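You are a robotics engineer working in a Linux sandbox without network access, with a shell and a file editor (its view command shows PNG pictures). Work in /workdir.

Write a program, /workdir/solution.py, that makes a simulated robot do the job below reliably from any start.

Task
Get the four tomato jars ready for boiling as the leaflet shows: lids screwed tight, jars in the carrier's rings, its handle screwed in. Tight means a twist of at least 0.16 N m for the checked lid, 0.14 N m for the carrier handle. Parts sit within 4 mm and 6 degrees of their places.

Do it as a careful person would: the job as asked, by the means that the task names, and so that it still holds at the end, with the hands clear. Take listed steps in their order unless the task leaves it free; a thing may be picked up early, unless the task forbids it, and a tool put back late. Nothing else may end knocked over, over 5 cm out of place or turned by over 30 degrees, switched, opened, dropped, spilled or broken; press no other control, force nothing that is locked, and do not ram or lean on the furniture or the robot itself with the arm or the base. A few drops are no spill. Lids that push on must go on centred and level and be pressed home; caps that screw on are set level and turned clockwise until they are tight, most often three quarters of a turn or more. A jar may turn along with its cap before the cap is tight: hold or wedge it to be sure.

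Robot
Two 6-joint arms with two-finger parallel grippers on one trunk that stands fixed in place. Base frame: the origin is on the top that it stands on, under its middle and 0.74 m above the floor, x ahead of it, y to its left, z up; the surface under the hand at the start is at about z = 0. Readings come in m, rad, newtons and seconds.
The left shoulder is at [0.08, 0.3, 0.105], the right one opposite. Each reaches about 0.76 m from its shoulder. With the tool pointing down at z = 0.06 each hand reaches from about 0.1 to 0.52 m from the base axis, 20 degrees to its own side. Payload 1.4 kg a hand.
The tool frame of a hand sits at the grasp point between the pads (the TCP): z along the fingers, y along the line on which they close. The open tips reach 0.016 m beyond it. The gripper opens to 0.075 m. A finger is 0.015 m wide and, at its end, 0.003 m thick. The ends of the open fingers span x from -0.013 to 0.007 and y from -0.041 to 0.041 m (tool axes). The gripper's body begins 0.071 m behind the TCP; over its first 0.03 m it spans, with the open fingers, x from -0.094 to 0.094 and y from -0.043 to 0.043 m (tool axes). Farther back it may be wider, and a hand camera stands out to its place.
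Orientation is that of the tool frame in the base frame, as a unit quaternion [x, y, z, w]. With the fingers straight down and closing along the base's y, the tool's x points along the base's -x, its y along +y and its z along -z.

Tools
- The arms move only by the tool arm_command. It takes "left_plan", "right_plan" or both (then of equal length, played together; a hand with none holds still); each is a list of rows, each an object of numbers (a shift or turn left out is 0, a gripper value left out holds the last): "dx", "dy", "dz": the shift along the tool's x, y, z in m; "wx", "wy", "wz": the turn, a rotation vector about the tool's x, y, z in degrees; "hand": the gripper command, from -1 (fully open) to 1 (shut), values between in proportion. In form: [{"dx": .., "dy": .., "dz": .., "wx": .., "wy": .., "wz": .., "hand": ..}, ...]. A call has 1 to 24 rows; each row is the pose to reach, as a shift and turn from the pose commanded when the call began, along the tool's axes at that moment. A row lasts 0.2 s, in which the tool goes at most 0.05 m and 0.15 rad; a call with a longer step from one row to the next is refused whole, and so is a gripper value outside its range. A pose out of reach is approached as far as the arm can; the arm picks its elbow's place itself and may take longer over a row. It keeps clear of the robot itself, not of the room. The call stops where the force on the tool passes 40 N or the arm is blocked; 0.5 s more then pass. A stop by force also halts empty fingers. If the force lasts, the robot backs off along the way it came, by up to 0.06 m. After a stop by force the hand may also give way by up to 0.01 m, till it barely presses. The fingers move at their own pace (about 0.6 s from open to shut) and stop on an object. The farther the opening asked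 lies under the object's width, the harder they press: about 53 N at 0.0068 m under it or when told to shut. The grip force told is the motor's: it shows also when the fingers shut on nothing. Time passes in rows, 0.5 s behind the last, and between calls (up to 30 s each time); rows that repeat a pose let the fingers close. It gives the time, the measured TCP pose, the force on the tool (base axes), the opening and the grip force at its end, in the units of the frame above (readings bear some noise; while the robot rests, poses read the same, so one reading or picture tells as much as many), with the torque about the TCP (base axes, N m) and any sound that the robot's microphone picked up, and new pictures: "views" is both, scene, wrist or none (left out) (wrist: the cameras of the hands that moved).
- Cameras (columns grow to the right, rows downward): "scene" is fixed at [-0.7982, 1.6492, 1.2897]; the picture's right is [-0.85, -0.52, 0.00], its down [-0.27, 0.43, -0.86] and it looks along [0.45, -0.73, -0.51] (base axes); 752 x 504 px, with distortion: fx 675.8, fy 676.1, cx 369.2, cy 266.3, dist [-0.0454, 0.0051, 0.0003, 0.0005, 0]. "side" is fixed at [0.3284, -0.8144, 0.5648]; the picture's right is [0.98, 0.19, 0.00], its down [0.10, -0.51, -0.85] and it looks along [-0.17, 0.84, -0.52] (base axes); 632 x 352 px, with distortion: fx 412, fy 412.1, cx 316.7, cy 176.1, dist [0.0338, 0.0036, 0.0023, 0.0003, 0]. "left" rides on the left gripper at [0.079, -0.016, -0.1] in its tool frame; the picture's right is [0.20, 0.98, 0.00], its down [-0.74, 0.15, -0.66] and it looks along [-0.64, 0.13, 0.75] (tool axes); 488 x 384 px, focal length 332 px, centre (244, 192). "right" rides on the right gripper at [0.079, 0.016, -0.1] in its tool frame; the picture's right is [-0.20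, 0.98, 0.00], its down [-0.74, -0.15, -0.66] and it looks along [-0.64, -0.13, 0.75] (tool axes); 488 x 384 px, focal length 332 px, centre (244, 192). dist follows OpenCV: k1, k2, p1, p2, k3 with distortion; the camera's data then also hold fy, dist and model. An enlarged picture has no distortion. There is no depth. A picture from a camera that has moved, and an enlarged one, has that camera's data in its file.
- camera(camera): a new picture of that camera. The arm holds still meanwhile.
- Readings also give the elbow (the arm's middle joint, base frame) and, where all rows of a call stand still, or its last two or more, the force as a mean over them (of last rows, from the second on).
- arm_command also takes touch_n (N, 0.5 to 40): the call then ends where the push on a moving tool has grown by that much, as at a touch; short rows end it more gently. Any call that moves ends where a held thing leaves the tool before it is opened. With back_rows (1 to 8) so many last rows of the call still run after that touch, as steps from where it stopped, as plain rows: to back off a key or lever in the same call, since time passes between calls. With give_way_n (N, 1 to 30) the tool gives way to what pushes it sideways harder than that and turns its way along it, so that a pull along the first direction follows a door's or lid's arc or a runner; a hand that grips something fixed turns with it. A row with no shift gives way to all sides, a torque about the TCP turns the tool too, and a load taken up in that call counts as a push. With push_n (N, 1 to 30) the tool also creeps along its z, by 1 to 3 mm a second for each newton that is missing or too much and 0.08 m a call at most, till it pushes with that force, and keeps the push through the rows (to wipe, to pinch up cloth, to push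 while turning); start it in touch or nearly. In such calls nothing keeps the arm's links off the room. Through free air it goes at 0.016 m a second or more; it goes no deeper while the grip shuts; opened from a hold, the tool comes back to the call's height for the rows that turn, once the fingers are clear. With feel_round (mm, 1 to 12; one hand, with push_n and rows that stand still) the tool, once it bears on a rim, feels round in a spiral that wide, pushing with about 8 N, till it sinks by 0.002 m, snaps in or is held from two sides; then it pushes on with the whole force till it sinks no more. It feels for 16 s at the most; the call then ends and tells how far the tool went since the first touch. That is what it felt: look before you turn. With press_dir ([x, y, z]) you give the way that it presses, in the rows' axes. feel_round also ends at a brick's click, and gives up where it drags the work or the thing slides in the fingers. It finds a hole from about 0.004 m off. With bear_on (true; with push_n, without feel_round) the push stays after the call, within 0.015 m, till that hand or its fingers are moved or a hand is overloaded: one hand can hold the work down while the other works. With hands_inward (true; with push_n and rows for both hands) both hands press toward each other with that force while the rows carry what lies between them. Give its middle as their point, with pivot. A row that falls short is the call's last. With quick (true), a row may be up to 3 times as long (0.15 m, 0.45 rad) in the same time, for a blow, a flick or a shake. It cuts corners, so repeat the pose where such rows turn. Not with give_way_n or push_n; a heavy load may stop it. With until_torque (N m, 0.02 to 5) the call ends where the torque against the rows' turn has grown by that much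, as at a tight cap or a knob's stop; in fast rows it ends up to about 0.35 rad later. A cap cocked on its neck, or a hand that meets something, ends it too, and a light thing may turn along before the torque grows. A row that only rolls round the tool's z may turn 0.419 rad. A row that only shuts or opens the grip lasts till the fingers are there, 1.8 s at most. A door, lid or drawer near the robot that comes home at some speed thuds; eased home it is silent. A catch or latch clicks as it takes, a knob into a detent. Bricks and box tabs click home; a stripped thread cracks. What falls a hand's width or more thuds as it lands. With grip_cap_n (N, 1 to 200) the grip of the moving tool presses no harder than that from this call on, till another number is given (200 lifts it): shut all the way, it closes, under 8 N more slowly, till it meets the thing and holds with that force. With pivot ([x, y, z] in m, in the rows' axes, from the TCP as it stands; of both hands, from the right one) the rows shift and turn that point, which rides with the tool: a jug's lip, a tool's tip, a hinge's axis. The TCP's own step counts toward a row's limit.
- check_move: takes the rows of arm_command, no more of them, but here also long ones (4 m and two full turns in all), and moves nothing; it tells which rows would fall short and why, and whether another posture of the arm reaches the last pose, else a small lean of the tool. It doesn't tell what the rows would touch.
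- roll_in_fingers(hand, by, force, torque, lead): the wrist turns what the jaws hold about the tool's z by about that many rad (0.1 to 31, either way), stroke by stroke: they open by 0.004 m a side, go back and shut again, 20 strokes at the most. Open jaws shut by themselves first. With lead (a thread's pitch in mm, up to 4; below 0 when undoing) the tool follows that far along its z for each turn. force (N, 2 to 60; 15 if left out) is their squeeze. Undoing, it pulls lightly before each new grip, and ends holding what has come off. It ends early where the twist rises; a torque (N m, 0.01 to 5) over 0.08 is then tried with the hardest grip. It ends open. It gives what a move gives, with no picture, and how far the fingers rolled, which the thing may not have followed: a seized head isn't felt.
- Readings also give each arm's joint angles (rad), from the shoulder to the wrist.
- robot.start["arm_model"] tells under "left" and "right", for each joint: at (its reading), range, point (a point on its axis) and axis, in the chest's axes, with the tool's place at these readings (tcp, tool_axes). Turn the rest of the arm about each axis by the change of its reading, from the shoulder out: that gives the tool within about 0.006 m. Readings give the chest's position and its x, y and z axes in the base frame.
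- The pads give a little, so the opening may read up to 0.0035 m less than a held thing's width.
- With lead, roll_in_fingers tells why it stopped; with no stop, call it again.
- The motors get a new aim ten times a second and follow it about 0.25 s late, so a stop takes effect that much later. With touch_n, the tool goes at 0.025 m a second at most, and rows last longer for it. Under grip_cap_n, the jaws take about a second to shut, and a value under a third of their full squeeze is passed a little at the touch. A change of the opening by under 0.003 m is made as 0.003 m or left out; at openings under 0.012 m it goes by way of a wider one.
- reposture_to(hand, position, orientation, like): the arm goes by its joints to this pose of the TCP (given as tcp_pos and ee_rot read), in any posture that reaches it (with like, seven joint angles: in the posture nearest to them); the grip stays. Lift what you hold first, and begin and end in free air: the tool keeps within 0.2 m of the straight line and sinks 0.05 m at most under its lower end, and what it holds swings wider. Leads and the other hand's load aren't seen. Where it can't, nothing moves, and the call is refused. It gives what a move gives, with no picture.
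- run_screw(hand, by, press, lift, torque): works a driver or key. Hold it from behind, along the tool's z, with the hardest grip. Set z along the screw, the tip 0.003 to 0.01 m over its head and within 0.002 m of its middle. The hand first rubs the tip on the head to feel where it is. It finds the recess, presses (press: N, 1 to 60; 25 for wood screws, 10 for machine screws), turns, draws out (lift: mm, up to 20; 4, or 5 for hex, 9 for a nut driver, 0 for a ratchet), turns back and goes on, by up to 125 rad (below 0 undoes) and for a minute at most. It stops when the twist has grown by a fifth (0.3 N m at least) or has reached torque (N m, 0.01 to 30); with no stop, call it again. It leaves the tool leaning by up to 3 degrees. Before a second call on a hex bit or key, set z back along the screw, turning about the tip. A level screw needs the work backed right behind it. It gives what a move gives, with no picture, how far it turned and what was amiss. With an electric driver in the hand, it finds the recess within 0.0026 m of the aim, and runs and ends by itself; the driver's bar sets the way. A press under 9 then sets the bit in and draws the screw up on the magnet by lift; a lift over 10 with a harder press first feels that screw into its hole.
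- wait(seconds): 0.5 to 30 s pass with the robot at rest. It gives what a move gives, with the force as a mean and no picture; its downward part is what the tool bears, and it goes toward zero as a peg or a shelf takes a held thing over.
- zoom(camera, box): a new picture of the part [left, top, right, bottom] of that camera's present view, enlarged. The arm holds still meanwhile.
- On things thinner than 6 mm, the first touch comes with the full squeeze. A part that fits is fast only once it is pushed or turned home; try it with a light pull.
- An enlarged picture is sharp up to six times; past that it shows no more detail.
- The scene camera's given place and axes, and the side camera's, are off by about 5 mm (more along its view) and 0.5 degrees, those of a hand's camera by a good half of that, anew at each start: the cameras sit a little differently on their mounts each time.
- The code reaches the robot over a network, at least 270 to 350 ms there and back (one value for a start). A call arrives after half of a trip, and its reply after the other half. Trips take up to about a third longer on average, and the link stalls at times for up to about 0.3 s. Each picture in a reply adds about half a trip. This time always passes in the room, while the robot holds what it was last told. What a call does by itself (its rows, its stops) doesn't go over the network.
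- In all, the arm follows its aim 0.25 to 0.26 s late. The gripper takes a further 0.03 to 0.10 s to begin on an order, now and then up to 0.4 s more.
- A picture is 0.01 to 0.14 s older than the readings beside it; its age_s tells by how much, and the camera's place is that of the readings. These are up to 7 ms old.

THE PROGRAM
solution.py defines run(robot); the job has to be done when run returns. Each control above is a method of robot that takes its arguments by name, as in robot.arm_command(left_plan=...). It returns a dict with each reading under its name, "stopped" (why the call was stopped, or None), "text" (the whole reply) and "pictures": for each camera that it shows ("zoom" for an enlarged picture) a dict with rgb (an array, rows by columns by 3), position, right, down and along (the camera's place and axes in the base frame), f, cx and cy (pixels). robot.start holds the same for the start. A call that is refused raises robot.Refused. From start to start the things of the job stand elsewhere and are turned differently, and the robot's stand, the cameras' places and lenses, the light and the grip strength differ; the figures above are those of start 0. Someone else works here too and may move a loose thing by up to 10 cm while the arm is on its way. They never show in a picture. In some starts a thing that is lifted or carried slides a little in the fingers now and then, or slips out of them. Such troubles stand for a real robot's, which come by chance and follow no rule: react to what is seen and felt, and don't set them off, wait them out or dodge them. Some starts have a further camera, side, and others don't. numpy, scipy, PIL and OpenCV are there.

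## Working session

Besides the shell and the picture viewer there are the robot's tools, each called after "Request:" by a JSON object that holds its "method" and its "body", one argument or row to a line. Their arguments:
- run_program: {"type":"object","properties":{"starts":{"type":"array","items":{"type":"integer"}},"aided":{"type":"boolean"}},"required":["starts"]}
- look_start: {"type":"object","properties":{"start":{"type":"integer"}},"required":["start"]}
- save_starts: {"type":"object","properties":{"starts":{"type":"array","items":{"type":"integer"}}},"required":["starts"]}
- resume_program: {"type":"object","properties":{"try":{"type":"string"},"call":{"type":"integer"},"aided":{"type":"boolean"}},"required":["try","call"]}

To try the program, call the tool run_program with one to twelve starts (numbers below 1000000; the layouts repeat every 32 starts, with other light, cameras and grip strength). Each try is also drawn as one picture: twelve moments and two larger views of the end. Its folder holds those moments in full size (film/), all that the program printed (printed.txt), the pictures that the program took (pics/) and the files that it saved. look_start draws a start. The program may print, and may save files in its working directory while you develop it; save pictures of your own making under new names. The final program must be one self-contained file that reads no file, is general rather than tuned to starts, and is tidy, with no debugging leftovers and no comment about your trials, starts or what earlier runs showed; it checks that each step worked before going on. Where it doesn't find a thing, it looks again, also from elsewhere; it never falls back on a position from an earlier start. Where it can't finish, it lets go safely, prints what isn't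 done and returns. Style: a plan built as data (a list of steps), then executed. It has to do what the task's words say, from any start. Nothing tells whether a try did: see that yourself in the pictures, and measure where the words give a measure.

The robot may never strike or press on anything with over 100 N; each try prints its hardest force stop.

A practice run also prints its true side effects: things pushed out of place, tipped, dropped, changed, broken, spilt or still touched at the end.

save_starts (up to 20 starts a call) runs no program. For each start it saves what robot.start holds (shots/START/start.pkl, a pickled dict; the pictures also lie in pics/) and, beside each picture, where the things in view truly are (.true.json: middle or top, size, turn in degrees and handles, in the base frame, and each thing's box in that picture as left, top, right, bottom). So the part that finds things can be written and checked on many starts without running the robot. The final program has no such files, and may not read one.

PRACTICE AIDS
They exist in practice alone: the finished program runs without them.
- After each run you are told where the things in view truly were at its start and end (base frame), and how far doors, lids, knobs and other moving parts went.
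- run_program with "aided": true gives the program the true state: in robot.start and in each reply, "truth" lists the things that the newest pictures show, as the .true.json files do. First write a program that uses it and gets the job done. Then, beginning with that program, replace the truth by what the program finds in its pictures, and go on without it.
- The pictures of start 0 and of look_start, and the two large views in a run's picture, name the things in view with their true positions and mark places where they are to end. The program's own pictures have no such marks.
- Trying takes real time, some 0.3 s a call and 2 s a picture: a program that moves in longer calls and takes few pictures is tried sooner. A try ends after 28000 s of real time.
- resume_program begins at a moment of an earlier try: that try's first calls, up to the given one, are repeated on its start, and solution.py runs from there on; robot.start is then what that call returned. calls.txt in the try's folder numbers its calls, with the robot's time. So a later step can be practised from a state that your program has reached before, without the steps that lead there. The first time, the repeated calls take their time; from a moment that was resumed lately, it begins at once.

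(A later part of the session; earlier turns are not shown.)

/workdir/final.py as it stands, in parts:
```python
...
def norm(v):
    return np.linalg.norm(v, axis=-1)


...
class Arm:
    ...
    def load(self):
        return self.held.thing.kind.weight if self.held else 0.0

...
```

Request:
{"method": "run_program", "body": {
  "starts": [2,3,5,6,7,8,16,19,22,29],
  "aided": true
}}

```text
start 2: the program ran to its end; ended at 1851 s after 745 calls; force stops 0; side effects: none; picture: runs/026_start2/film.png
truly, at the start (base frame, m): jar carrier middle [0.335, 0.026, 0.016], turned -90.0 degrees; tomato jar middle [0.149, 0.291, 0.027], turned -89.0 degrees; tomato jar middle [0.336, 0.125, 0.04], turned 3.0 degrees; tomato jar middle [0.355, 0.34, 0.051], turned -7.0 degrees; tomato jar middle [0.431, 0.202, 0.051], turned -114.0 degrees; checked lid middle [0.255, -0.192, 0.016], turned 8.0 degrees; checked lid middle [0.147, -0.194, 0.006], turned 142.0 degrees; checked lid middle [0.385, -0.231, 0.016], turned 45.0 degrees; checked lid middle [0.392, -0.33, 0.014], turned 87.0 degrees; carrier handle middle [0.405, -0.13, 0.019], turned 88.0 degrees; jar board middle [0.335, 0.277, 0.005], turned -90.0 degrees; lid board middle [0.335, -0.223, 0.011], turned -90.0 degrees; trivet base middle [0.575, 0.367, 0.011], turned -90.0 degrees; preserves leaflet middle [0.589, 0.046, 0.133], turned -92.0 degrees; hoop board middle [0.215, -0.263, -0.26], turned -90.0 degrees
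truly, at the end (base frame, m): jar carrier middle [0.335, 0.026, 0.016], turned -90.0 degrees; tomato jar middle [0.149, 0.291, 0.027], turned -89.0 degrees; tomato jar middle [0.375, -0.015, 0.05], turned 173.0 degrees; tomato jar middle [0.376, 0.069, 0.05], turned 158.0 degrees; tomato jar middle [0.295, -0.014, 0.05], turned -121.0 degrees; checked lid middle [0.255, -0.192, 0.016], turned 8.0 degrees; checked lid middle [0.147, -0.194, 0.006], turned 142.0 degrees; checked lid middle [0.385, -0.231, 0.016], turned 45.0 degrees; checked lid middle [0.392, -0.33, 0.014], turned 87.0 degrees; carrier handle middle [0.405, -0.13, 0.019], turned 88.0 degrees; jar board middle [0.335, 0.277, 0.005], turned -90.0 degrees; lid board middle [0.335, -0.223, 0.011], turned -90.0 degrees
Trying to stand jar 4 in its ring: the jar is no longer where it was.
Trying to stand jar 4 in its ring: the jar is no longer where it was.
Trying to stand jar 4 in its ring: the jar is no longer where it was.
Trying to stand jar 4 in its ring: the jar is no longer where it was.
Trying to stand jar 4 in its ring: the jar is no longer where it was.
Trying to stand jar 4 in its ring: the jar is no longer where it was.
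Trying to stand jar 4 in its ring: the jar is no longer where it was.
Not done from: stand jar 4 in its ring
t 1850 cpu 493

start 3: the program ran to its end; ended at 4027 s after 1939 calls; force stops 0; side effects: none; picture: runs/026_start3/film.png
truly, at the start (base frame, m): jar carrier middle [0.335, 0.127, 0.016], turned -90.0 degrees; tomato jar middle [0.304, 0.451, 0.051], turned -14.0 degrees; tomato jar middle [0.228, 0.357, 0.051], turned -14.0 degrees; tomato jar middle [0.326, 0.369, 0.051], turned -2.0 degrees; tomato jar middle [0.409, 0.374, 0.051], turned 77.0 degrees; checked lid middle [0.257, -0.018, 0.015], turned -96.0 degrees; checked lid middle [0.067, -0.124, 0.006], turned 107.0 degrees; checked lid middle [0.453, -0.207, 0.015], turned -2.0 degrees; checked lid middle [0.34, -0.173, 0.016], turned -30.0 degrees; carrier handle middle [0.396, -0.022, 0.02], turned 178.0 degrees; jar board middle [0.324, 0.394, 0.005], turned -86.0 degrees; lid board middle [0.335, -0.123, 0.011], turned -90.0 degrees; preserves leaflet middle [0.587, 0.101, 0.133], turned -91.0 degrees; trivet base middle [0.575, 0.467, 0.011], turned -90.0 degrees; pressure plate middle [0.325, -0.251, -0.244], turned -90.0 degrees; brass washer middle [0.235, -0.253, -0.25], turned -90.0 degrees
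truly, at the end (base frame, m): jar carrier middle [0.335, 0.127, 0.016], turned -90.0 degrees; tomato jar middle [0.293, 0.168, 0.05], turned 98.0 degrees; tomato jar middle [0.376, 0.166, 0.05], turned 39.0 degrees; tomato jar middle [0.377, 0.085, 0.05], turned -167.0 degrees; tomato jar middle [0.294, 0.087, 0.05], turned -5.0 degrees; checked lid middle [0.377, 0.085, 0.087], turned -111.0 degrees; checked lid middle [0.376, 0.166, 0.087], turned 2.0 degrees; checked lid middle [0.294, 0.087, 0.087], turned -124.0 degrees; checked lid middle [0.348, 0.024, 0.018], turned 102.0 degrees; carrier handle middle [0.396, -0.022, 0.02], turned 179.0 degrees; jar board middle [0.324, 0.394, 0.005], turned -86.0 degrees; lid board middle [0.335, -0.123, 0.011], turned -90.0 degrees
Trying to set lid 2 on its jar: the fingers met something on their way to the lid.
Trying to set lid 2 on its jar: the fingers met something on their way to the lid.
Trying to set lid 2 on its jar: the fingers met something on their way to the lid.
Trying to tighten lid 2: the fingers met something on their way to the lid.
Trying to set lid 3 on its jar: the lid does not sit in its place.
Trying to clear the right hand: a move was refused: -1.0026666666666668 is not a number from -1 to 1.
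Trying to set lid 4 on its jar: did not find a loose lid.
Trying to clear the left hand: a move was refused: -1.0026666666666668 is not a number from -1 to 1.
Trying to set lid 4 on its jar: did not find a loose lid.
Trying to find the parts again: found no free way for the right arm.
Trying to set lid 4 on its jar: did not find a loose lid.
Trying to set lid 4 on its jar: did not find a loose lid.
Trying to find the parts again: found no free way for the left arm.
Trying to set lid 4 on its jar: did not find a loose lid.
Trying to find the parts again: found no free way for the left arm.
Trying to set lid 4 on its jar: did not find a loose lid.
Trying to set lid 4 on its jar: did not find a loose lid.
Trying to clear the left hand: a move was refused: -1.0026666666666668 is not a number from -1 to 1.
Not done from: set lid 4 on its jar
t 4027 cpu 396

start 5: the program ran to its end; ended at 1720 s after 809 calls; force stops 0; side effects: none; picture: runs/026_start5/film.png
truly, at the start (base frame, m): jar carrier middle [0.35, 0.117, 0.016], turned -69.0 degrees; tomato jar middle [0.215, 0.48, 0.051], turned 96.0 degrees; tomato jar middle [0.236, 0.305, 0.051], turned -85.0 degrees; tomato jar middle [0.343, 0.442, 0.051], turned 93.0 degrees; tomato jar middle [0.345, 0.362, 0.051], turned 75.0 degrees; checked lid middle [0.244, -0.075, 0.016], turned -92.0 degrees; checked lid middle [0.272, -0.216, 0.016], turned -100.0 degrees; checked lid middle [0.362, -0.089, 0.016], turned 59.0 degrees; checked lid middle [0.433, -0.228, 0.014], turned -59.0 degrees; carrier handle middle [0.449, -0.125, 0.02], turned -40.0 degrees; jar board middle [0.337, 0.39, 0.005], turned -86.0 degrees; lid board middle [0.327, -0.128, 0.011], turned -92.0 degrees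; preserves leaflet middle [0.595, 0.127, 0.133], turned -90.0 degrees; trivet base middle [0.575, 0.467, 0.011], turned -90.0 degrees; press pan middle [0.2, 0.127, -0.194], turned -90.0 degrees; stave board middle [0.215, 0.417, -0.252], turned -90.0 degrees
truly, at the end (base frame, m): jar carrier middle [0.352, 0.116, 0.016], turned -69.0 degrees; tomato jar middle [0.301, 0.14, 0.05], turned -92.0 degrees; tomato jar middle [0.405, 0.092, 0.05], turned -27.0 degrees; tomato jar middle [0.376, 0.169, 0.05], turned -141.0 degrees; tomato jar middle [0.328, 0.066, 0.05], turned -9.0 degrees; checked lid middle [0.328, 0.066, 0.087], turned -151.0 degrees; checked lid middle [0.376, 0.169, 0.087], turned -11.0 degrees; checked lid middle [0.405, 0.092, 0.087], turned 5.0 degrees; checked lid middle [0.301, 0.14, 0.087], turned 84.0 degrees; carrier handle middle [0.352, 0.116, 0.078], turned 60.0 degrees; jar board middle [0.337, 0.39, 0.005], turned -86.0 degrees; lid board middle [0.327, -0.128, 0.011], turned -92.0 degrees
All done.
t 1720 cpu 117

start 6: the program ran to its end; ended at 2547 s after 1156 calls; force stops 0; side effects: none; picture: runs/026_start6/film.png
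truly, at the start (base frame, m): jar carrier middle [0.295, 0.016, 0.016], turned 179.0 degrees; tomato jar middle [0.425, 0.338, 0.051], turned -32.0 degrees; tomato jar middle [0.336, 0.135, 0.029], turned -164.0 degrees; tomato jar middle [0.146, 0.295, 0.028], turned -94.0 degrees; tomato jar middle [0.306, 0.285, 0.051], turned -90.0 degrees; checked lid middle [0.214, -0.149, 0.016], turned -121.0 degrees; checked lid middle [0.223, -0.24, 0.016], turned 63.0 degrees; checked lid middle [0.44, -0.133, 0.016], turned 158.0 degrees; checked lid middle [0.447, -0.304, 0.015], turned -14.0 degrees; carrier handle middle [0.357, -0.254, 0.024], turned -40.0 degrees; jar board middle [0.344, 0.278, 0.005], turned -89.0 degrees; lid board middle [0.336, -0.212, 0.011], turned -94.0 degrees; trivet base middle [0.575, 0.367, 0.011], turned -90.0 degrees; preserves leaflet middle [0.595, 0.043, 0.133], turned -90.0 degrees
truly, at the end (base frame, m): jar carrier middle [0.297, 0.014, 0.016], turned 178.0 degrees; tomato jar middle [0.256, -0.025, 0.05], turned 40.0 degrees; tomato jar middle [0.338, 0.053, 0.05], turned 4.0 degrees; tomato jar middle [0.258, 0.054, 0.05], turned 29.0 degrees; tomato jar middle [0.336, -0.029, 0.05], turned 146.0 degrees; checked lid middle [0.336, -0.029, 0.087], turned -81.0 degrees; checked lid middle [0.338, 0.053, 0.087], turned 154.0 degrees; checked lid middle [0.256, -0.025, 0.087], turned -122.0 degrees; checked lid middle [0.258, 0.054, 0.087], turned 115.0 degrees; carrier handle middle [0.297, 0.014, 0.078], turned -147.0 degrees; jar board middle [0.344, 0.278, 0.005], turned -89.0 degrees; lid board middle [0.336, -0.212, 0.011], turned -94.0 degrees
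Trying to stand jar 1 in its ring: the jar was stopped on its way down.
Trying to set lid 3 on its jar: the lid is no longer where it was.
All done.
t 2547 cpu 316

start 7: the program ran to its end; ended at 2570 s after 1275 calls; force stops 0; side effects: none; picture: runs/026_start7/film.png
truly, at the start (base frame, m): jar carrier middle [0.322, -0.145, 0.016], turned 171.0 degrees; tomato jar middle [0.219, 0.196, 0.051], turned -113.0 degrees; tomato jar middle [0.12, -0.092, 0.028], turned -76.0 degrees; tomato jar middle [0.333, 0.203, 0.051], turned 26.0 degrees; tomato jar middle [0.236, 0.076, 0.051], turned 80.0 degrees; checked lid middle [0.16, -0.279, 0.013], turned 122.0 degrees; checked lid middle [0.025, -0.449, 0.006], turned 172.0 degrees; checked lid middle [0.399, -0.323, 0.016], turned 86.0 degrees; checked lid middle [0.293, -0.465, 0.016], turned 74.0 degrees; carrier handle middle [0.383, -0.396, 0.02], turned -47.0 degrees; lid board middle [0.285, -0.373, 0.011], turned -90.0 degrees; trivet base middle [0.525, 0.217, 0.011], turned -90.0 degrees; preserves leaflet middle [0.545, -0.123, 0.133], turned -90.0 degrees; jar board middle [0.277, 0.129, 0.005], turned -86.0 degrees
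truly, at the end (base frame, m): jar carrier middle [0.322, -0.144, 0.016], turned 171.0 degrees; tomato jar middle [0.369, -0.113, 0.05], turned 120.0 degrees; tomato jar middle [0.273, -0.366, 0.051], turned 115.0 degrees; tomato jar middle [0.277, -0.178, 0.05], turned 100.0 degrees; tomato jar middle [0.354, -0.19, 0.05], turned 35.0 degrees; checked lid middle [0.16, -0.279, 0.013], turned 122.0 degrees; checked lid middle [0.025, -0.449, 0.006], turned 172.0 degrees; checked lid middle [0.399, -0.323, 0.016], turned 86.0 degrees; checked lid middle [0.293, -0.465, 0.016], turned 74.0 degrees; carrier handle middle [0.383, -0.396, 0.02], turned -47.0 degrees; lid board middle [0.285, -0.373, 0.011], turned -90.0 degrees; jar board middle [0.277, 0.129, 0.005], turned -86.0 degrees
Trying to stand jar 4 in its ring: the jar did not come to rest where it should.
Trying to put the jar down: the jar did not come to rest where it should.
Trying to put the jar down: the jar did not come to rest where it should.
Trying to put the jar down: the jar did not come to rest where it should.
Trying to stand jar 4 in its ring: did not find a loose jar.
Trying to find the parts again: found no free way for the left arm.
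Trying to stand jar 4 in its ring: did not find a loose jar.
Trying to stand jar 4 in its ring: did not find a loose jar.
Trying to stand jar 4 in its ring: did not find a loose jar.
Trying to find the parts again: found no place from which to see the lid.
Trying to stand jar 4 in its ring: did not find a loose jar.
Trying to stand jar 4 in its ring: did not find a loose jar.
Trying to find the parts again: found no place from which to see the lid.
Not done from: stand jar 4 in its ring
t 2570 cpu 276

start 8: the program ran to its end; ended at 1855 s after 888 calls; force stops 0; side effects: none; picture: runs/026_start8/film.png
truly, at the start (base frame, m): jar carrier middle [0.328, 0.134, 0.016], turned -86.0 degrees; tomato jar middle [0.252, 0.469, 0.051], turned -118.0 degrees; tomato jar middle [0.206, 0.357, 0.051], turned 138.0 degrees; tomato jar middle [0.384, 0.386, 0.051], turned 58.0 degrees; tomato jar middle [0.351, 0.288, 0.051], turned -145.0 degrees; checked lid middle [0.363, -0.22, 0.015], turned -111.0 degrees; checked lid middle [0.151, -0.105, 0.006], turned -136.0 degrees; checked lid middle [0.426, -0.023, 0.016], turned 87.0 degrees; checked lid middle [0.46, -0.186, 0.016], turned 101.0 degrees; carrier handle middle [0.334, -0.01, 0.024], turned 79.0 degrees; jar board middle [0.3, 0.363, 0.005], turned -97.0 degrees; lid board middle [0.346, -0.116, 0.011], turned -86.0 degrees; preserves leaflet middle [0.595, 0.127, 0.133], turned -90.0 degrees; trivet base middle [0.575, 0.467, 0.011], turned -90.0 degrees
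truly, at the end (base frame, m): jar carrier middle [0.327, 0.134, 0.016], turned -85.0 degrees; tomato jar middle [0.283, 0.17, 0.05], turned 30.0 degrees; tomato jar middle [0.363, 0.177, 0.05], turned 153.0 degrees; tomato jar middle [0.292, 0.089, 0.05], turned -29.0 degrees; tomato jar middle [0.371, 0.095, 0.05], turned 155.0 degrees; checked lid middle [0.283, 0.17, 0.087], turned 61.0 degrees; checked lid middle [0.363, 0.177, 0.087], turned -51.0 degrees; checked lid middle [0.371, 0.095, 0.087], turned 162.0 degrees; checked lid middle [0.292, 0.089, 0.087], turned 59.0 degrees; carrier handle middle [0.327, 0.134, 0.078], turned -37.0 degrees; jar board middle [0.3, 0.363, 0.005], turned -97.0 degrees; lid board middle [0.346, -0.116, 0.011], turned -86.0 degrees
Trying to tighten lid 1: the fingers met something on their way to the jar.
All done.
t 1854 cpu 104

start 16: the program ran to its end; ended at 1806 s after 868 calls; force stops 0; side effects: none; picture: runs/026_start16/film.png
truly, at the start (base frame, m): jar carrier middle [0.383, 0.136, 0.016], turned -4.0 degrees; tomato jar middle [0.211, 0.395, 0.051], turned 21.0 degrees; tomato jar middle [0.265, 0.297, 0.051], turned 95.0 degrees; tomato jar middle [0.337, 0.541, 0.028], turned 4.0 degrees; tomato jar middle [0.352, 0.317, 0.051], turned 64.0 degrees; checked lid middle [0.272, -0.014, 0.013], turned -161.0 degrees; checked lid middle [0.212, -0.156, 0.016], turned -28.0 degrees; checked lid middle [0.415, -0.019, 0.015], turned 148.0 degrees; checked lid middle [0.35, -0.181, 0.016], turned 51.0 degrees; carrier handle middle [0.199, -0.025, 0.014], turned -122.0 degrees; jar board middle [0.327, 0.379, 0.005], turned -90.0 degrees; lid board middle [0.335, -0.123, 0.011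], turned -90.0 degrees; preserves leaflet middle [0.595, 0.127, 0.133], turned -90.0 degrees; trivet base middle [0.575, 0.467, 0.011], turned -90.0 degrees
truly, at the end (base frame, m): jar carrier middle [0.387, 0.135, 0.016], turned -3.0 degrees; tomato jar middle [0.346, 0.097, 0.05], turned 177.0 degrees; tomato jar middle [0.429, 0.175, 0.05], turned 152.0 degrees; tomato jar middle [0.35, 0.176, 0.05], turned -49.0 degrees; tomato jar middle [0.427, 0.093, 0.05], turned 19.0 degrees; checked lid middle [0.429, 0.175, 0.087], turned -178.0 degrees; checked lid middle [0.35, 0.176, 0.087], turned 96.0 degrees; checked lid middle [0.427, 0.093, 0.087], turned -169.0 degrees; checked lid middle [0.346, 0.097, 0.087], turned -150.0 degrees; carrier handle middle [0.387, 0.135, 0.078], turned -164.0 degrees; jar board middle [0.327, 0.379, 0.005], turned -90.0 degrees; lid board middle [0.335, -0.123, 0.011], turned -90.0 degrees
All done.
t 1806 cpu 132

start 19: the program ran to its end; ended at 2868 s after 1430 calls; force stops 0; side effects: none; picture: runs/026_start19/film.png
truly, at the start (base frame, m): jar carrier middle [0.252, -0.091, 0.016], turned -21.0 degrees; tomato jar middle [0.218, 0.207, 0.051], turned 69.0 degrees; tomato jar middle [0.344, 0.127, 0.051], turned -64.0 degrees; tomato jar middle [0.38, 0.244, 0.051], turned 85.0 degrees; tomato jar middle [0.437, 0.08, 0.051], turned 8.0 degrees; checked lid middle [0.206, -0.278, 0.016], turned -114.0 degrees; checked lid middle [0.137, -0.409, 0.006], turned -30.0 degrees; checked lid middle [0.299, -0.417, 0.016], turned -79.0 degrees; checked lid middle [0.426, -0.399, 0.016], turned -28.0 degrees; carrier handle middle [0.31, -0.3, 0.024], turned -161.0 degrees; lid board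 middle [0.335, -0.323, 0.011], turned -90.0 degrees; jar board middle [0.329, 0.164, 0.005], turned -84.0 degrees; trivet base middle [0.575, 0.267, 0.011], turned -90.0 degrees; preserves leaflet middle [0.585, -0.066, 0.133], turned -89.0 degrees; pressure plate middle [0.325, -0.451, -0.244], turned -90.0 degrees; hoop board middle [0.215, -0.363, -0.26], turned -90.0 degrees
truly, at the end (base frame, m): jar carrier middle [0.252, -0.091, 0.016], turned -21.0 degrees; tomato jar middle [0.201, -0.114, 0.05], turned 31.0 degrees; tomato jar middle [0.277, -0.144, 0.05], turned 143.0 degrees; tomato jar middle [0.228, -0.039, 0.05], turned -57.0 degrees; tomato jar middle [0.307, -0.069, 0.05], turned -158.0 degrees; checked lid middle [0.277, -0.144, 0.087], turned 95.0 degrees; checked lid middle [0.275, 0.021, 0.011], turned -162.0 degrees; checked lid middle [0.249, -0.081, 0.036], turned -134.0 degrees; checked lid middle [0.284, 0.018, 0.023], turned 156.0 degrees; carrier handle middle [0.312, -0.307, 0.024], turned -77.0 degrees; lid board middle [0.335, -0.323, 0.011], turned -90.0 degrees; jar board middle [0.329, 0.164, 0.005], turned -84.0 degrees
Trying to set lid 2 on its jar: the lid does not sit in its place.
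Trying to set lid 2 on its jar: the lid does not sit in its place.
Trying to set lid 2 on its jar: the lid is no longer where it was.
Trying to set lid 2 on its jar: the lid does not sit in its place.
Trying to set lid 2 on its jar: did not find a loose lid.
Trying to set lid 2 on its jar: did not find a loose lid.
Trying to find the parts again: found no free way for the left arm.
Trying to set lid 2 on its jar: did not find a loose lid.
Not done from: set lid 2 on its jar
t 2868 cpu 234

start 22: the program ran to its end; ended at 3334 s after 1617 calls; force stops 0; side effects: none; picture: runs/026_start22/film.png
truly, at the start (base frame, m): jar carrier middle [0.262, 0.027, 0.016], turned 15.0 degrees; tomato jar middle [0.297, 0.333, 0.051], turned 129.0 degrees; tomato jar middle [0.208, 0.373, 0.051], turned -175.0 degrees; tomato jar middle [0.422, 0.324, 0.051], turned 0.0 degrees; tomato jar middle [0.382, 0.208, 0.051], turned -36.0 degrees; checked lid middle [0.404, -0.326, 0.016], turned 176.0 degrees; checked lid middle [0.221, -0.253, 0.016], turned -116.0 degrees; checked lid middle [0.195, -0.168, 0.016], turned -2.0 degrees; checked lid middle [0.415, -0.169, 0.016], turned -13.0 degrees; carrier handle middle [0.382, -0.259, 0.024], turned 1.0 degrees; jar board middle [0.335, 0.277, 0.005], turned -90.0 degrees; lid board middle [0.311, -0.243, 0.011], turned -90.0 degrees; trivet base middle [0.575, 0.367, 0.011], turned -90.0 degrees; preserves leaflet middle [0.59, 0.01, 0.133], turned -91.0 degrees
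truly, at the end (base frame, m): jar carrier middle [0.262, 0.027, 0.016], turned 15.0 degrees; tomato jar middle [0.235, -0.024, 0.05], turned -145.0 degrees; tomato jar middle [0.212, 0.057, 0.05], turned 59.0 degrees; tomato jar middle [0.289, 0.077, 0.05], turned -120.0 degrees; tomato jar middle [0.313, 0.0, 0.05], turned -96.0 degrees; checked lid middle [0.264, 0.027, 0.032], turned 35.0 degrees; checked lid middle [0.289, 0.077, 0.087], turned -99.0 degrees; checked lid middle [0.313, 0.0, 0.087], turned 140.0 degrees; checked lid middle [0.235, -0.024, 0.087], turned -76.0 degrees; carrier handle middle [0.382, -0.259, 0.024], turned 0.0 degrees; jar board middle [0.335, 0.277, 0.005], turned -90.0 degrees; lid board middle [0.311, -0.243, 0.011], turned -90.0 degrees
Trying to tighten lid 2: the fingers met something on their way to the lid.
Trying to set lid 4 on its jar: the lid does not sit in its place.
Trying to clear the right hand: a move was refused: -1.0026666666666668 is not a number from -1 to 1.
Trying to set lid 4 on its jar: did not find a loose lid.
Trying to set lid 4 on its jar: did not find a loose lid.
Trying to clear the right hand: a move was refused: -1.0026666666666668 is not a number from -1 to 1.
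Trying to set lid 4 on its jar: did not find a loose lid.
Trying to set lid 4 on its jar: did not find a loose lid.
Trying to set lid 4 on its jar: did not find a loose lid.
Trying to find the parts again: found no free way for the left arm.
Trying to set lid 4 on its jar: did not find a loose lid.
Trying to clear the right hand: a move was refused: -1.0026666666666668 is not a number from -1 to 1.
Not done from: set lid 4 on its jar
t 3334 cpu 252

start 29: the program ran to its end; ended at 3074 s after 1438 calls; force stops 80, the hardest at 53 N; side effects: none; picture: runs/026_start29/film.png
truly, at the start (base frame, m): jar carrier middle [0.24, 0.095, 0.016], turned -87.0 degrees; tomato jar middle [0.144, 0.345, 0.028], turned 89.0 degrees; tomato jar middle [0.338, 0.379, 0.051], turned -171.0 degrees; tomato jar middle [0.443, 0.546, 0.027], turned -3.0 degrees; tomato jar middle [0.362, 0.213, 0.028], turned 178.0 degrees; checked lid middle [0.25, -0.073, 0.016], turned -90.0 degrees; checked lid middle [0.22, -0.21, 0.015], turned -97.0 degrees; checked lid middle [0.433, -0.131, 0.017], turned -121.0 degrees; checked lid middle [0.298, -0.177, 0.016], turned 18.0 degrees; carrier handle middle [0.435, -0.219, 0.019], turned -35.0 degrees; jar board middle [0.335, 0.377, 0.005], turned -90.0 degrees; lid board middle [0.335, -0.123, 0.011], turned -90.0 degrees; trivet base middle [0.575, 0.467, 0.011], turned -90.0 degrees; preserves leaflet middle [0.591, 0.099, 0.133], turned -88.0 degrees
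truly, at the end (base frame, m): jar carrier middle [0.238, 0.091, 0.016], turned -89.0 degrees; tomato jar middle [0.201, 0.049, 0.05], turned -11.0 degrees; tomato jar middle [0.281, 0.05, 0.05], turned 88.0 degrees; tomato jar middle [0.197, 0.13, 0.05], turned -124.0 degrees; tomato jar middle [0.277, 0.132, 0.05], turned 11.0 degrees; checked lid middle [0.281, 0.05, 0.087], turned -26.0 degrees; checked lid middle [0.197, 0.13, 0.087], turned 64.0 degrees; checked lid middle [0.277, 0.132, 0.087], turned -101.0 degrees; checked lid middle [0.201, 0.049, 0.087], turned -7.0 degrees; carrier handle middle [0.238, 0.091, 0.078], turned -81.0 degrees; jar board middle [0.335, 0.379, 0.005], turned -90.0 degrees; lid board middle [0.335, -0.123, 0.011], turned -90.0 degrees
Trying to stand jar 2 in its ring: the jar was stopped on its way down.
Trying to tighten lid 1: the fingers met something on their way to the lid.
Trying to set lid 2 on its jar: the lid is no longer where it was.
All done.
t 3074 cpu 408
```

```bash
cd /workdir; for s in 19 22 3; do echo == $s; grep -B13 -m2 "TROUBLE.*lid does not sit" runs/026_start$s/notes.txt | grep -E "plan|in hand|base|hover|down|felt|confirm|closed" | cut -c1-190; done
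```

```text
== 19
 710.0 c342 v99 plan lid[ 299 -418   15] t1 h29 err[-0.3 -0.6 -0.8] tt0 ty-80 0.86 right 0 None
 719.2 c348 v100 closed r[ 298.6 -420.3   27.7] F[1.7 0.7 1.8] M-0.03 w52.2 g48
 725.6 c351 v101 in hand lid[304 -70 138] t1 h-99 err[-0.2  0.7 -3.1] tt1 ty10 True [ 0.4  0.  -2.5  0.  -1.2  0. ]
 725.6 c351 v101 base jar[303 -71  50] t0 h0 err[ 0.4 -0.5  0. ] tt0 ty-157 False
 731.8 c356 v101 hover r[306.2 -73.  118.3] F[ 0.1  0.2 -1.3] M-0.03 w52.2 g48 off[-0.5 -0.5 -0.1] 0.2deg
 735.1 c358 v101 down r[308.6 -72.9 105.7] F[-1.4  1.5 16.3] M0.06 w52.2 g48 off[ 1.8 -0.5  0.4] 1.0deg True
 747.6 c366 v104 confirm lid[303 -71  91] t0 h0 err[53.4  9.5 55. ] tt90 ty-135 False False [0. 0. 0.]
1060.5 c524 v176 plan lid[ 136 -409    4] t1 h-65 err[-0.9 -0.3 -1.5] tt0 ty-30 0.94 right 0 None
1068.4 c529 v177 closed r[ 136.5 -406.7   16.9] F[ 2.2 -1.1  0.9] M-0.02 w52.5 g49
1079.7 c533 v178 in hand lid[303 -68 141] t1 h-86 err[-0.3  1.7 -3.6] tt1 ty-151 True [ 2.3  0.  -0.4  0.  -0.8  0. ]
1079.7 c533 v178 base jar[306 -69  50] t0 h-26 err[ 1.  -0.4 -0.2] tt0 ty-157 True
1084.1 c536 v178 hover r[310.6 -71.5 117. ] F[-2.1 -3.1 -1.9] M-0.01 w52.5 g50 off[0.1 0.5 0.2] 0.3deg
1087.5 c538 v178 down r[311.6 -74.1 105. ] F[-0.5  2.  15.5] M-0.06 w52.5 g49 off[ 1.1 -2.1  1.2] 1.4deg True
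1099.8 c546 v181 confirm lid[306 -69  91] t0 h0 err[57.  11.6 55. ] tt90 ty-134 False False [0. 0. 0.]
== 22
1280.3 c610 v150 plan lid[ 405 -327   14] t1 h-74 err[ 0.6 -1.  -1.8] tt0 ty176 1.01 right 0 None
1291.5 c617 v151 closed r[ 402.  -326.3   27.8] F[-4.6  0.9 -0.3] M0.01 w52.4 g48
1297.7 c620 v152 in hand lid[209  55 130] t1 h32 err[ 2.7 -0.6 -2. ] tt2 ty117 True [ 0.3  0.  -0.2  0.   0.   0. ]
1297.7 c620 v152 base jar[211  57  50] t0 h0 err[-0.1  0.6  0. ] tt0 ty58 False
1305.3 c626 v152 hover r[208.7  57.8 115.4] F[1.2 4.6 2. ] M0.00 w52.4 g48 off[ 0.2 -1.2 -1.6] 0.5deg
1311.7 c630 v152 down r[208.9  60.6 101.9] F[ 0.1 -5.8 10.6] M0.00 w52.0 g47 off[ 0.4  1.6 -2.1] 0.6deg True
1324.7 c638 v155 confirm lid[211  57  91] t0 h0 err[-78.1 -20.4   4. ] tt0 ty-99 False False [0. 0. 0.]
== 3
1505.8 c714 v224 plan lid[ 339 -174   16] t1 h84 err[-1.  -0.8 -0.4] tt0 ty-30 1.26 right 2 None
1520.5 c722 v225 closed r[ 341.9 -172.7   28.4] F[1.3 0.7 0.9] M0.03 w52.5 g51
1526.4 c725 v226 in hand lid[293  85 131] t1 h31 err[ 1.5 -1.7 -1.9] tt1 ty0 True [-1.   0.   0.3  0.  -0.1  0. ]
1533.2 c730 v226 hover r[291.5  87.  118.7] F[-3.2 -3.7 -2.6] M0.01 w52.5 g51 off[0.1 0.4 0.7] 0.4deg
1536.4 c732 v226 down r[291.5  88.9 106.9] F[2.9 1.8 8.7] M-0.10 w52.5 g51 off[0.  2.3 1.9] 0.9deg True
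1547.9 c740 v229 confirm lid[292  86  91] t0 h0 err[-85.2   0.9   4. ] tt0 ty-111 False False [0. 0. 0.]
```

```bash
cd /workdir/dev; cat > tt.py <<'E'
# true place of the thing of a kind nearest to the moving tool, per call
import pickle,sys,numpy as np
np.set_printoptions(precision=1,suppress=True,linewidth=250)
L=pickle.load(open(f"/workdir/runs/{sys.argv[1].replace('_','_start')}/log.pkl",'rb'))
for e in eval('L[%s]'%sys.argv[2]):
    a=e['args'];h='left' if 'left_plan' in a else 'right'
    if e['name']!='arm_command' or 'refused' in e: continue
    p=np.array(e[h+'_tcp_pos']);o=[]
    for k in sys.argv[3:]:
        c=[x for x in e.get('truth') or [] if x['name'].endswith(k)]
        if c: x=min(c,key=lambda x:np.linalg.norm(p-x['centre']));o.append(f"{k}{(np.array(x['centre'])*1e3).round().astype(int)}t{x['tilt']}y{x['yaw']:.0f}")
    print(e['n'],h[0],len(a[h+'_plan']),*[k[:5] for k in a if 'plan' not in k and k!='press_dir'],p*1e3,'F',*np.round(e[h+'_force']).astype(int),'w%.1f'%(e[h+'_width']*1e3),*o,(e['stopped'] or '')[:30])
E
python3 tt.py 026_19 355:362 lid jar; python3 tt.py 026_19 536:541 lid jar;python3 tt.py 026_22 626:634 lid jar; python3 tt.py 026_3 730:736 lid jar
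```

```text
355 r 1 [302.  -62.6 125.4] F 2 3 2 w52.2 lid[305 -71 107]t1y11 jar[303 -70  50]t0y-157 
356 r 1 [300.5 -62.4 124.8] F 0 0 -1 w52.2 lid[304 -71 107]t1y11 jar[303 -70  50]t0y-157 
357 r 5 touch [300.  -64.1 114.6] F -3 -3 -1 w52.2 lid[303 -73  97]t2y11 jar[304 -70  50]t0y-157 stopped in row 5 (right hand):
358 r 3 [302.8 -62.1 112.5] F -1 2 16 w52.2 lid[306 -71  96]t3y11 jar[305 -69  51]t2y-157 
359 r 1 [301.3 -63.9 107.2] F 0 -1 2 w70.3 lid[ 277 -144   87]t0y95 jar[305 -69  50]t0y-157 
360 r 3 [303.5 -60.  146.3] F -2 -2 -2 w70.3 lid[ 277 -144   87]t0y95 jar[305 -69  50]t0y-157 
361 r 1 [306.2 -67.3 160.7] F -3 -3 -3 w74.9 lid[ 277 -144   87]t0y95 jar[305 -69  50]t0y-157 
536 r 1 [304.9 -60.9 123.5] F -2 -3 -2 w52.5 lid[308 -70 107]t0y-150 jar[305 -69  50]t0y-157 
537 r 6 touch [306.4 -60.8 113.5] F -4 -3 -1 w52.5 lid[308 -69  97]t0y-150 jar[305 -69  50]t0y-157 stopped in row 5 (right hand):
538 r 3 [305.8 -63.3 111.7] F 0 2 16 w52.5 lid[308 -72  97]t3y-150 jar[305 -70  51]t2y-157 
539 r 1 [305.6 -62.4 106.9] F -1 0 1 w69.6 lid[ 277 -144   87]t0y95 jar[305 -70  50]t0y-157 
540 r 3 [305.  -62.2 144.1] F -1 -2 -3 w69.6 lid[ 277 -144   87]t0y95 jar[305 -70  50]t0y-157 
626 r 1 [202.   68.1 120. ] F 1 5 2 w52.4 lid[208  56 104]t2y116 jar[211  56  50]t0y58 
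627 r 5 touch [200.8  68.9 114.2] F -1 -4 -2 w52.4 lid[209  57  98]t2y116 jar[211  57  50]t0y58 stopped in row 4 (right hand):
628 r 3 [202.1  72.  111. ] F 1 0 12 w52.4 lid[210  60  97]t4y116 jar[212  58  51]t3y58 
629 r 3 touch [202.2  71.3 108.3] F -2 -5 -2 w52.0 lid[211  58  93]t7y116 jar[212  57  50]t0y59 stopped in row 3 (right hand):
630 r 3 [202.1  71.1 106.7] F 0 -6 11 w52.0 lid[211  59  93]t7y116 jar[212  57  50]t0y59 
631 r 1 [202.2  71.4 108.6] F 0 0 0 w70.0 lid[289  77  87]t0y-99 jar[212  57  50]t0y59 
632 r 3 [202.3  67.4 131.9] F -3 -6 -3 w70.0 lid[289  77  87]t0y-99 jar[212  57  50]t0y59 
633 r 1 [208.7  62.3 158.8] F -1 1 -2 w75.1 lid[289  77  87]t0y-99 jar[212  57  50]t0y59 
730 r 1 [287.6  93.2 123.2] F -3 -4 -3 w52.5 lid[291  88 106]t1y0 jar[293  86  50]t0y24 
731 r 6 touch [286.9  93.2 114.4] F -2 -3 -1 w52.5 lid[291  88  97]t1y0 jar[293  86  50]t0y24 stopped in row 4 (right hand):
732 r 3 [287.5  95.2 111.5] F 3 2 9 w52.5 lid[292  89  96]t5y0 jar[293  86  50]t1y24 
733 r 1 [287.6  94.6 107.7] F -2 -5 -1 w69.6 lid[377  85  87]t0y-111 jar[293  87  50]t0y24 
734 r 3 [291.2  89.2 144.2] F -4 -6 -3 w69.6 lid[377  85  87]t0y-111 jar[293  87  50]t0y24 
735 r 4 [301.5  73.8 161.2] F 5 5 2 w75.1 lid[377  85  87]t0y-111 jar[293  87  50]t0y24 
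```

```bash
cd /workdir/dev; cat > ll.py <<'E'
# lid landings: true offset lid-jar at hover, first touch, end
import pickle,sys,glob,numpy as np
np.set_printoptions(precision=0,suppress=True,linewidth=250)
for d in sorted(glob.glob(f'/workdir/runs/{sys.argv[1]}_start*')):
    L=pickle.load(open(d+'/log.pkl','rb'));N=[l for l in open(d+'/notes.txt') if len(l.split())>3 and l.split()[1][0]=='c'];b=int(N[0].split()[1][1:]) if 'STEP' in N[0] else 0;on=False
    for l in N:
        w=l.split();n=int(w[1][1:])-b
        if w[3]=='plan': on=w[4].startswith('lid') and w[-1]=='None';g=w[-3][0]+w[-2];base='-'
        if not on: continue
        if w[3]=='base': base=w[-1][0]
        if w[3]=='hover': n0=n;felt=''
        if w[3] in('down','felt'): n1=n;felt=w[3]
        if w[3]=='confirm':
            on=False;o=[]
            for e in (L[n0],L[n0+1],L[n1]):
                h='left' if 'left_plan' in e['args'] else 'right';p=np.array(e[h+'_tcp_pos'])
                a,j=[min([x for x in e['truth'] if x['name'].endswith(k)],key=lambda x:np.linalg.norm(p-x['centre'])) for k in('lid','jar')]
                o.append('%2.0f,%2.0f z%.0f t%d'%(*(np.array(a['centre'])-j['centre'])[:2]*1e3,a['centre'][2]*1e3,a['tilt']))
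            print(d.split('start')[-1],g,base,' | '.join(o),felt,'OK' if 'True True' in l else 'BAD')
E
python3 ll.py 023; echo; python3 ll.py 026
```

```text
15 r2 - -1, 2 z105 t1 |  0, 0 z91 t0 |  0, 0 z91 t0 down OK
15 r1 T -2, 0 z105 t1 |  0, 0 z95 t0 | -1, 1 z91 t0 down OK
15 r3 T -2,-3 z106 t2 | -1,-2 z102 t1 |  0, 0 z91 t0 felt OK
15 r2 -  1, 0 z106 t3 |  1, 0 z91 t0 |  1,-1 z91 t1 down OK
17 r0 F  0,-1 z105 t2 | -1, 0 z91 t1 |  0, 0 z91 t1 down OK
17 r0 F -2, 1 z106 t1 |  0, 0 z91 t0 |  0, 0 z91 t0 down OK
17 r1 T -2, 1 z106 t1 | -1,-1 z97 t8 |  0, 0 z91 t1 down OK
17 r1 T -1,-1 z105 t2 |  1, 0 z91 t1 |  0, 0 z91 t1 down OK
20 r0 T  0, 1 z106 t2 |  0, 1 z91 t1 |  0, 1 z91 t1 down OK
20 r0 F  3,-1 z110 t5 |  2,-2 z97 t5 |  1,-1 z92 t2 down OK
20 r0 F  0, 0 z106 t1 | -1, 0 z91 t1 | -1, 1 z91 t1 down OK
20 r0 F -2, 1 z105 t1 | -3, 1 z97 t4 |  0, 0 z91 t0 felt OK
8 l2 F -1,-1 z103 t2 | -1, 0 z91 t1 |  0, 0 z91 t1 down OK
8 l0 F -1,-2 z106 t1 |  0, 0 z91 t0 |  0, 0 z91 t0 down OK
8 r2 -  0, 1 z107 t3 |  0, 1 z97 t3 |  0, 0 z91 t1 down OK
8 r5 T  0,-3 z105 t0 | -1, 0 z91 t0 |  0, 0 z91 t1 down OK

16 l2 - -1,-1 z104 t2 |  0, 1 z91 t2 |  0, 1 z91 t1 down OK
16 l2 F -1,-1 z105 t1 |  0, 0 z91 t1 |  0, 0 z91 t0 down OK
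16 r3 T  0, 0 z106 t1 |  0, 0 z91 t1 |  0, 0 z91 t0 down OK
16 l1 T -1, 0 z105 t1 |  0, 0 z91 t0 |  0, 0 z91 t0 down OK
19 r0 F  1,-2 z106 t1 |  1,-2 z94 t7 |  0,-1 z91 t1 down OK
19 r0 F  1,-1 z107 t1 | -1,-3 z97 t2 |  1,-2 z96 t3 down BAD
19 r0 T  3,-1 z107 t0 |  3, 0 z97 t0 |  3,-2 z97 t3 down BAD
19 r0 F  3,-1 z110 t6 |  4,-2 z98 t9 |  3,-2 z94 t11 down BAD
22 r1 T -1, 0 z106 t0 |  0, 0 z91 t0 |  0, 1 z91 t0 down OK
22 r0 T  1,-1 z104 t1 |  0, 0 z91 t1 |  0, 0 z91 t0 down OK
22 r2 -  0, 1 z108 t0 | -1, 1 z91 t1 |  0, 0 z91 t0 down OK
22 r0 F -3, 0 z104 t2 | -2, 0 z98 t2 | -1, 2 z93 t7 down BAD
29 l0 F  1,-1 z105 t1 |  0, 1 z91 t1 |  0, 0 z91 t1 down OK
29 r0 F -1, 0 z106 t1 |  0, 1 z91 t0 |  0, 0 z91 t0 down OK
29 r3 T -1,-2 z106 t1 |  0, 0 z91 t1 |  0, 1 z91 t0 down OK
29 r2 - -1, 0 z106 t3 |  0, 0 z92 t0 |  1, 0 z91 t0 down OK
3 l0 F -1, 1 z107 t0 | -1, 1 z97 t2 | -1, 1 z91 t1 down OK
3 l4 - -2, 1 z107 t2 |  0, 1 z91 t1 |  0, 1 z91 t1 down OK
3 r2 - -2, 2 z106 t1 | -2, 2 z97 t1 | -1, 3 z96 t5 down BAD
3 r2 - -2, 1 z104 t1 | -2, 0 z98 t3 |  0, 1 z91 t1 down OK
5 l2 -  0, 2 z106 t2 |  0, 0 z91 t1 |  0, 0 z91 t0 down OK
5 l0 F -2,-1 z106 t0 |  0, 0 z91 t1 | -1, 0 z91 t0 down OK
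5 l5 T -1, 1 z105 t0 |  0, 0 z91 t1 |  0, 0 z91 t0 down OK
5 r4 -  0,-1 z104 t7 | -1,-1 z104 t7 |  0, 0 z91 t0 down OK
6 r1 T  0,-2 z105 t1 | -1,-1 z97 t4 |  0, 0 z91 t0 down OK
6 r0 F -1, 0 z106 t0 |  0, 0 z91 t0 |  0, 0 z91 t0 down OK
6 r3 T  0,-1 z108 t0 | -1,-1 z98 t0 |  0,-1 z97 t1 down OK
6 r3 T -1,-2 z105 t1 |  0, 0 z91 t0 |  0, 0 z91 t0 down OK
8 l2 F -2,-2 z104 t1 |  0, 0 z91 t1 | -1, 0 z91 t0 down OK
8 l0 F  1,-1 z106 t1 |  0, 0 z91 t0 |  0, 0 z91 t0 down OK
8 r2 F -1, 0 z106 t1 |  1, 0 z91 t1 |  0,-1 z91 t1 down OK
8 r5 T  0, 0 z107 t2 |  0, 0 z100 t1 |  0, 1 z91 t0 down OK
```

```bash
cd /workdir/dev; grep -B1 "TROUBLE.*fingers met" ../runs/026*/notes.txt | grep "at grip" | cut -c8-170; for x in "22" "29" "8"; do n=$(grep -m1 "TROUBLE.*fingers met" ../runs/026_start$x/notes.txt | awk '{print substr($2,2)}'); python3 tt.py 026_$x $((n-4)):$((n+1)) lid jar; done; n=$(grep -m1 "TROUBLE.*fingers met" ../runs/026_start3/notes.txt | awk '{print substr($2,2)}'); python3 lg.py 026_3 $((n-2)):$((n+1))
```

```text
/026_start22/notes.txt- 850.9 c406 v103 at grip l[225.2 -17.1 122.6] F[-0.5 -0.6  1.8] M0.02 w66.0 g0 off[-10.6   5.2  22.4] 1.6deg
/026_start29/notes.txt-1618.0 c780 v151 at grip l[287.1  32.3 183.7] F[0.3 0.4 3.7] M-0.05 w66.0 g0 off[  4.6 -22.7  83.2] 13.7deg
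/026_start3/notes.txt- 723.0 c344 v98 at grip l[  66.6 -126.5   46.1] F[-0.1 -0.4  1.1] M0.05 w69.9 g0 off[ 0.9 -0.1 28.5] 0.2deg
/026_start3/notes.txt- 868.6 c412 v127 at grip l[  66.  -125.8   47. ] F[0.4 0.2 0.8] M0.02 w69.9 g0 off[ 0.9 -0.6 29.1] 0.1deg
/026_start3/notes.txt-1022.5 c482 v156 at grip l[  72.6 -126.1   47.1] F[ 0.3 -0.9  1.7] M0.03 w69.9 g0 off[ 5.1 -2.2 27.9] 0.4deg
/026_start3/notes.txt-1298.9 c615 v192 at grip r[378.2 157.5 100.4] F[-6.4 -8.1 -2.4] M0.01 w66.1 g0 off[0.2 0.7 4.4] 0.5deg
/026_start8/notes.txt- 594.0 c289 v88 at grip r[376.4  85.9  79.6] F[-4.  -1.7  0.2] M-0.02 w65.1 g0 off[1.6 1.  3.8] 0.3deg
402 l 1 [226.7   1.5 136.5] F -4 4 -2 w66.0 lid[234 -24  87]t0y-57 jar[234 -24  50]t0y-144 
403 l 8 touch [229.2  -0.9 133.6] F 1 0 1 w66.0 lid[234 -24  87]t0y-57 jar[234 -24  50]t0y-144 
404 l 3 [231.4  -2.9 126.6] F -1 0 2 w66.0 lid[234 -24  87]t0y-57 jar[234 -24  50]t0y-144 
405 l 6 touch [231.9  -3.5 125.7] F -1 0 2 w66.0 lid[234 -24  87]t0y-57 jar[234 -24  50]t0y-144 
406 l 3 [231.9  -3.5 125.7] F 0 -1 2 w66.0 lid[234 -24  87]t0y-57 jar[234 -24  50]t0y-144 
776 l 2 [278.7  28.9 186.6] F -3 4 -1 w66.0 lid[283  56  87]t0y-8 jar[283  56  50]t0y90 
777 l 2 [278.7  28.9 186.6] F -3 5 0 w66.0 lid[283  56  87]t0y-8 jar[283  56  50]t0y90 
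778 l 2 [278.7  28.9 186.6] F -3 4 0 w66.0 lid[283  56  87]t0y-8 jar[283  56  50]t0y90 
779 l 18 touch [278.7  28.9 186.6] F -2 4 0 w66.0 lid[283  56  87]t0y-8 jar[283  56  50]t0y90 
780 l 3 [278.7  28.8 186.5] F 0 0 4 w66.0 lid[283  56  87]t0y-8 jar[283  56  50]t0y90 
285 r 1 [385.6  59.6  95. ] F -6 -1 0 w65.1 lid[369  95  87]t0y177 jar[369  95  50]t0y155 
286 r 8 touch [373.4  86.8  80.6] F 1 0 2 w65.1 lid[369  95  87]t0y177 jar[369  95  50]t0y155 
287 r 1 [373.1  87.4  74. ] F 0 0 0 w65.1 lid[369  95  87]t0y177 jar[369  95  50]t0y155 
288 r 1 [373.1  87.9  74.9] F -1 0 0 w65.1 lid[369  95  87]t0y177 jar[369  95  50]t0y155 
289 r 1 [374.8  88.8  80.9] F -4 -2 0 w65.1 lid[369  95  87]t0y177 jar[369  95  50]t0y155 
342 l 3 [ 0.   0.8  8.7  0.  -0.   0. ]  [] [  50.6 -145.2   62.9] [-0.1, -0.7, 1.2] 0.03 0.0699 left hand out of reach, approached as far as the arm can: row 3 (row 3: the arm would meet the robot's body; short by 0.005 m and 0.0 rad)
343 l 6 [-0.1  2.5 28.5  0.  -0.   0.2]  ['touch_n'] [  50.6 -145.2   62.9] [0.6, 0.0, 1.8] -0.01 0.0699 left hand out of reach, approached as far as the arm can: row 1 (row 1: the arm would meet the robot's body; short by 0.005 m and 0.0 rad)
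344 l 3 [-0.   0.8  8.5  0.  -0.   0.1]  [] [  50.6 -145.2   62.9] [-0.1, -0.4, 1.1] 0.05 0.0699 left hand out of reach, approached as far as the arm can: row 2 (row 2: the arm would meet the robot's body; short by 0.005 m and 0.0 rad)
```

```bash
cd /workdir/dev; python3 lg.py 026_22 403:405; python3 lg.py 026_29 774:777; python3 lg.py 026_8 286:290; cat > fs.py <<'E'
# all fall-shorts and force stops
import pickle,sys,glob,re,collections,numpy as np
np.set_printoptions(precision=0,suppress=True,linewidth=250)
for d in sorted(glob.glob(f'/workdir/runs/{sys.argv[1]}_start*')):
    L=pickle.load(open(d+'/log.pkl','rb'));C=collections.defaultdict(list)
    for e in L:
        t=e.get('text','')
        if 'out of reach' in t: C[re.findall(r'\(row \d+: ([^;)]*)',t)[0][-40:] if '(row' in t else t[:50]].append(e['n'])
        s=e.get('stopped')
        if s and not any(k in e['args'] for k in('touch_n','until_torque')): C[re.sub(r'[-\d.]+','',s)[28:80]].append(e['n'])
    print(d.split('start')[-1],{k:(len(v),v[:4]) for k,v in C.items()})
E
python3 fs.py 026
```

```text
403 l 8 [ 7.  20.3 31.5 -1.   1.6 -0.8]  ['touch_n'] [229.2  -0.9 133.6] [0.6, -0.1, 0.8] -0.01 0.066 left hand out of reach, approached as far as the arm can: row 2 (row 2: the arm would meet the other arm; short by 0.005 m and 0.0 rad)
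404 l 3 [ 1.6  4.1  7.3 -0.2  0.3 -0.2]  [] [231.4  -2.9 126.6] [-0.8, 0.5, 2.4] 0.06 0.066 
774 l 24 [ 189.3 -327.4  -78.1   48.4  -28.   159.4] -0.7600000000000002 [] [309.1  79.  239.7] [-0.5, -0.4, 2.4] 0.05 0.066 stops so far: 80, the hardest at 53 N
775 l 6 [-48.8 -62.3  92.6  21.5   0.5   9.6] -0.7600000000000002 [] [278.7  28.9 186.6] [-3.3, 5.3, -1.0] -0.04 0.066 left hand out of reach, approached as far as the arm can: row 4 (row 4: the arm would meet the other arm; short by 0.01 m and 0.035 rad) | stops so far: 80, the hardest at 53 N
776 l 2 [  2.7 -34.6  53.3  12.8   0.2  -4.9]  [] [278.7  28.9 186.6] [-3.3, 4.3, -0.6] -0.03 0.066 left hand out of reach, approached as far as the arm can: row 1 (row 1: the arm would meet the other arm; short by 0.033 m and 0.122 rad) | stops so far: 80, the hardest at 53 N
286 r 8 [ 0.6 -0.1 34.9 -0.1  0.1 -0. ]  ['touch_n'] [373.4  86.8  80.6] [0.6, 0.0, 1.6] 0.0 0.0651 
287 r 1 [-2.5  0.2  2.6 -0.5 -0.7  0.3]  [] [373.1  87.4  74. ] [0.3, -0.2, 0.1] 0.0 0.0651 
288 r 1 [ 2.8  0.2 -1.4  0.1  0.1 -0.4]  [] [373.1  87.9  74.9] [-1.0, -0.5, -0.4] -0.03 0.0651 
289 r 1 [ 1.8  0.  -1.3  0.3  0.  -0.1]  [] [374.8  88.8  80.9] [-4.0, -1.7, 0.2] -0.02 0.0651 
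16 {}
19 {}
2 {}
22 {'the arm would meet the other arm': (7, [399, 400, 401, 402])}
29 {"the arm would meet the robot's body": (1, [151]), 'the arm would meet the other arm': (6, [775, 776, 777, 778])}
3 {"the arm would meet the robot's body": (8, [341, 342, 343, 344])}
5 {}
6 {"the arm would meet the robot's body": (1, [126])}
7 {}
8 {}
```

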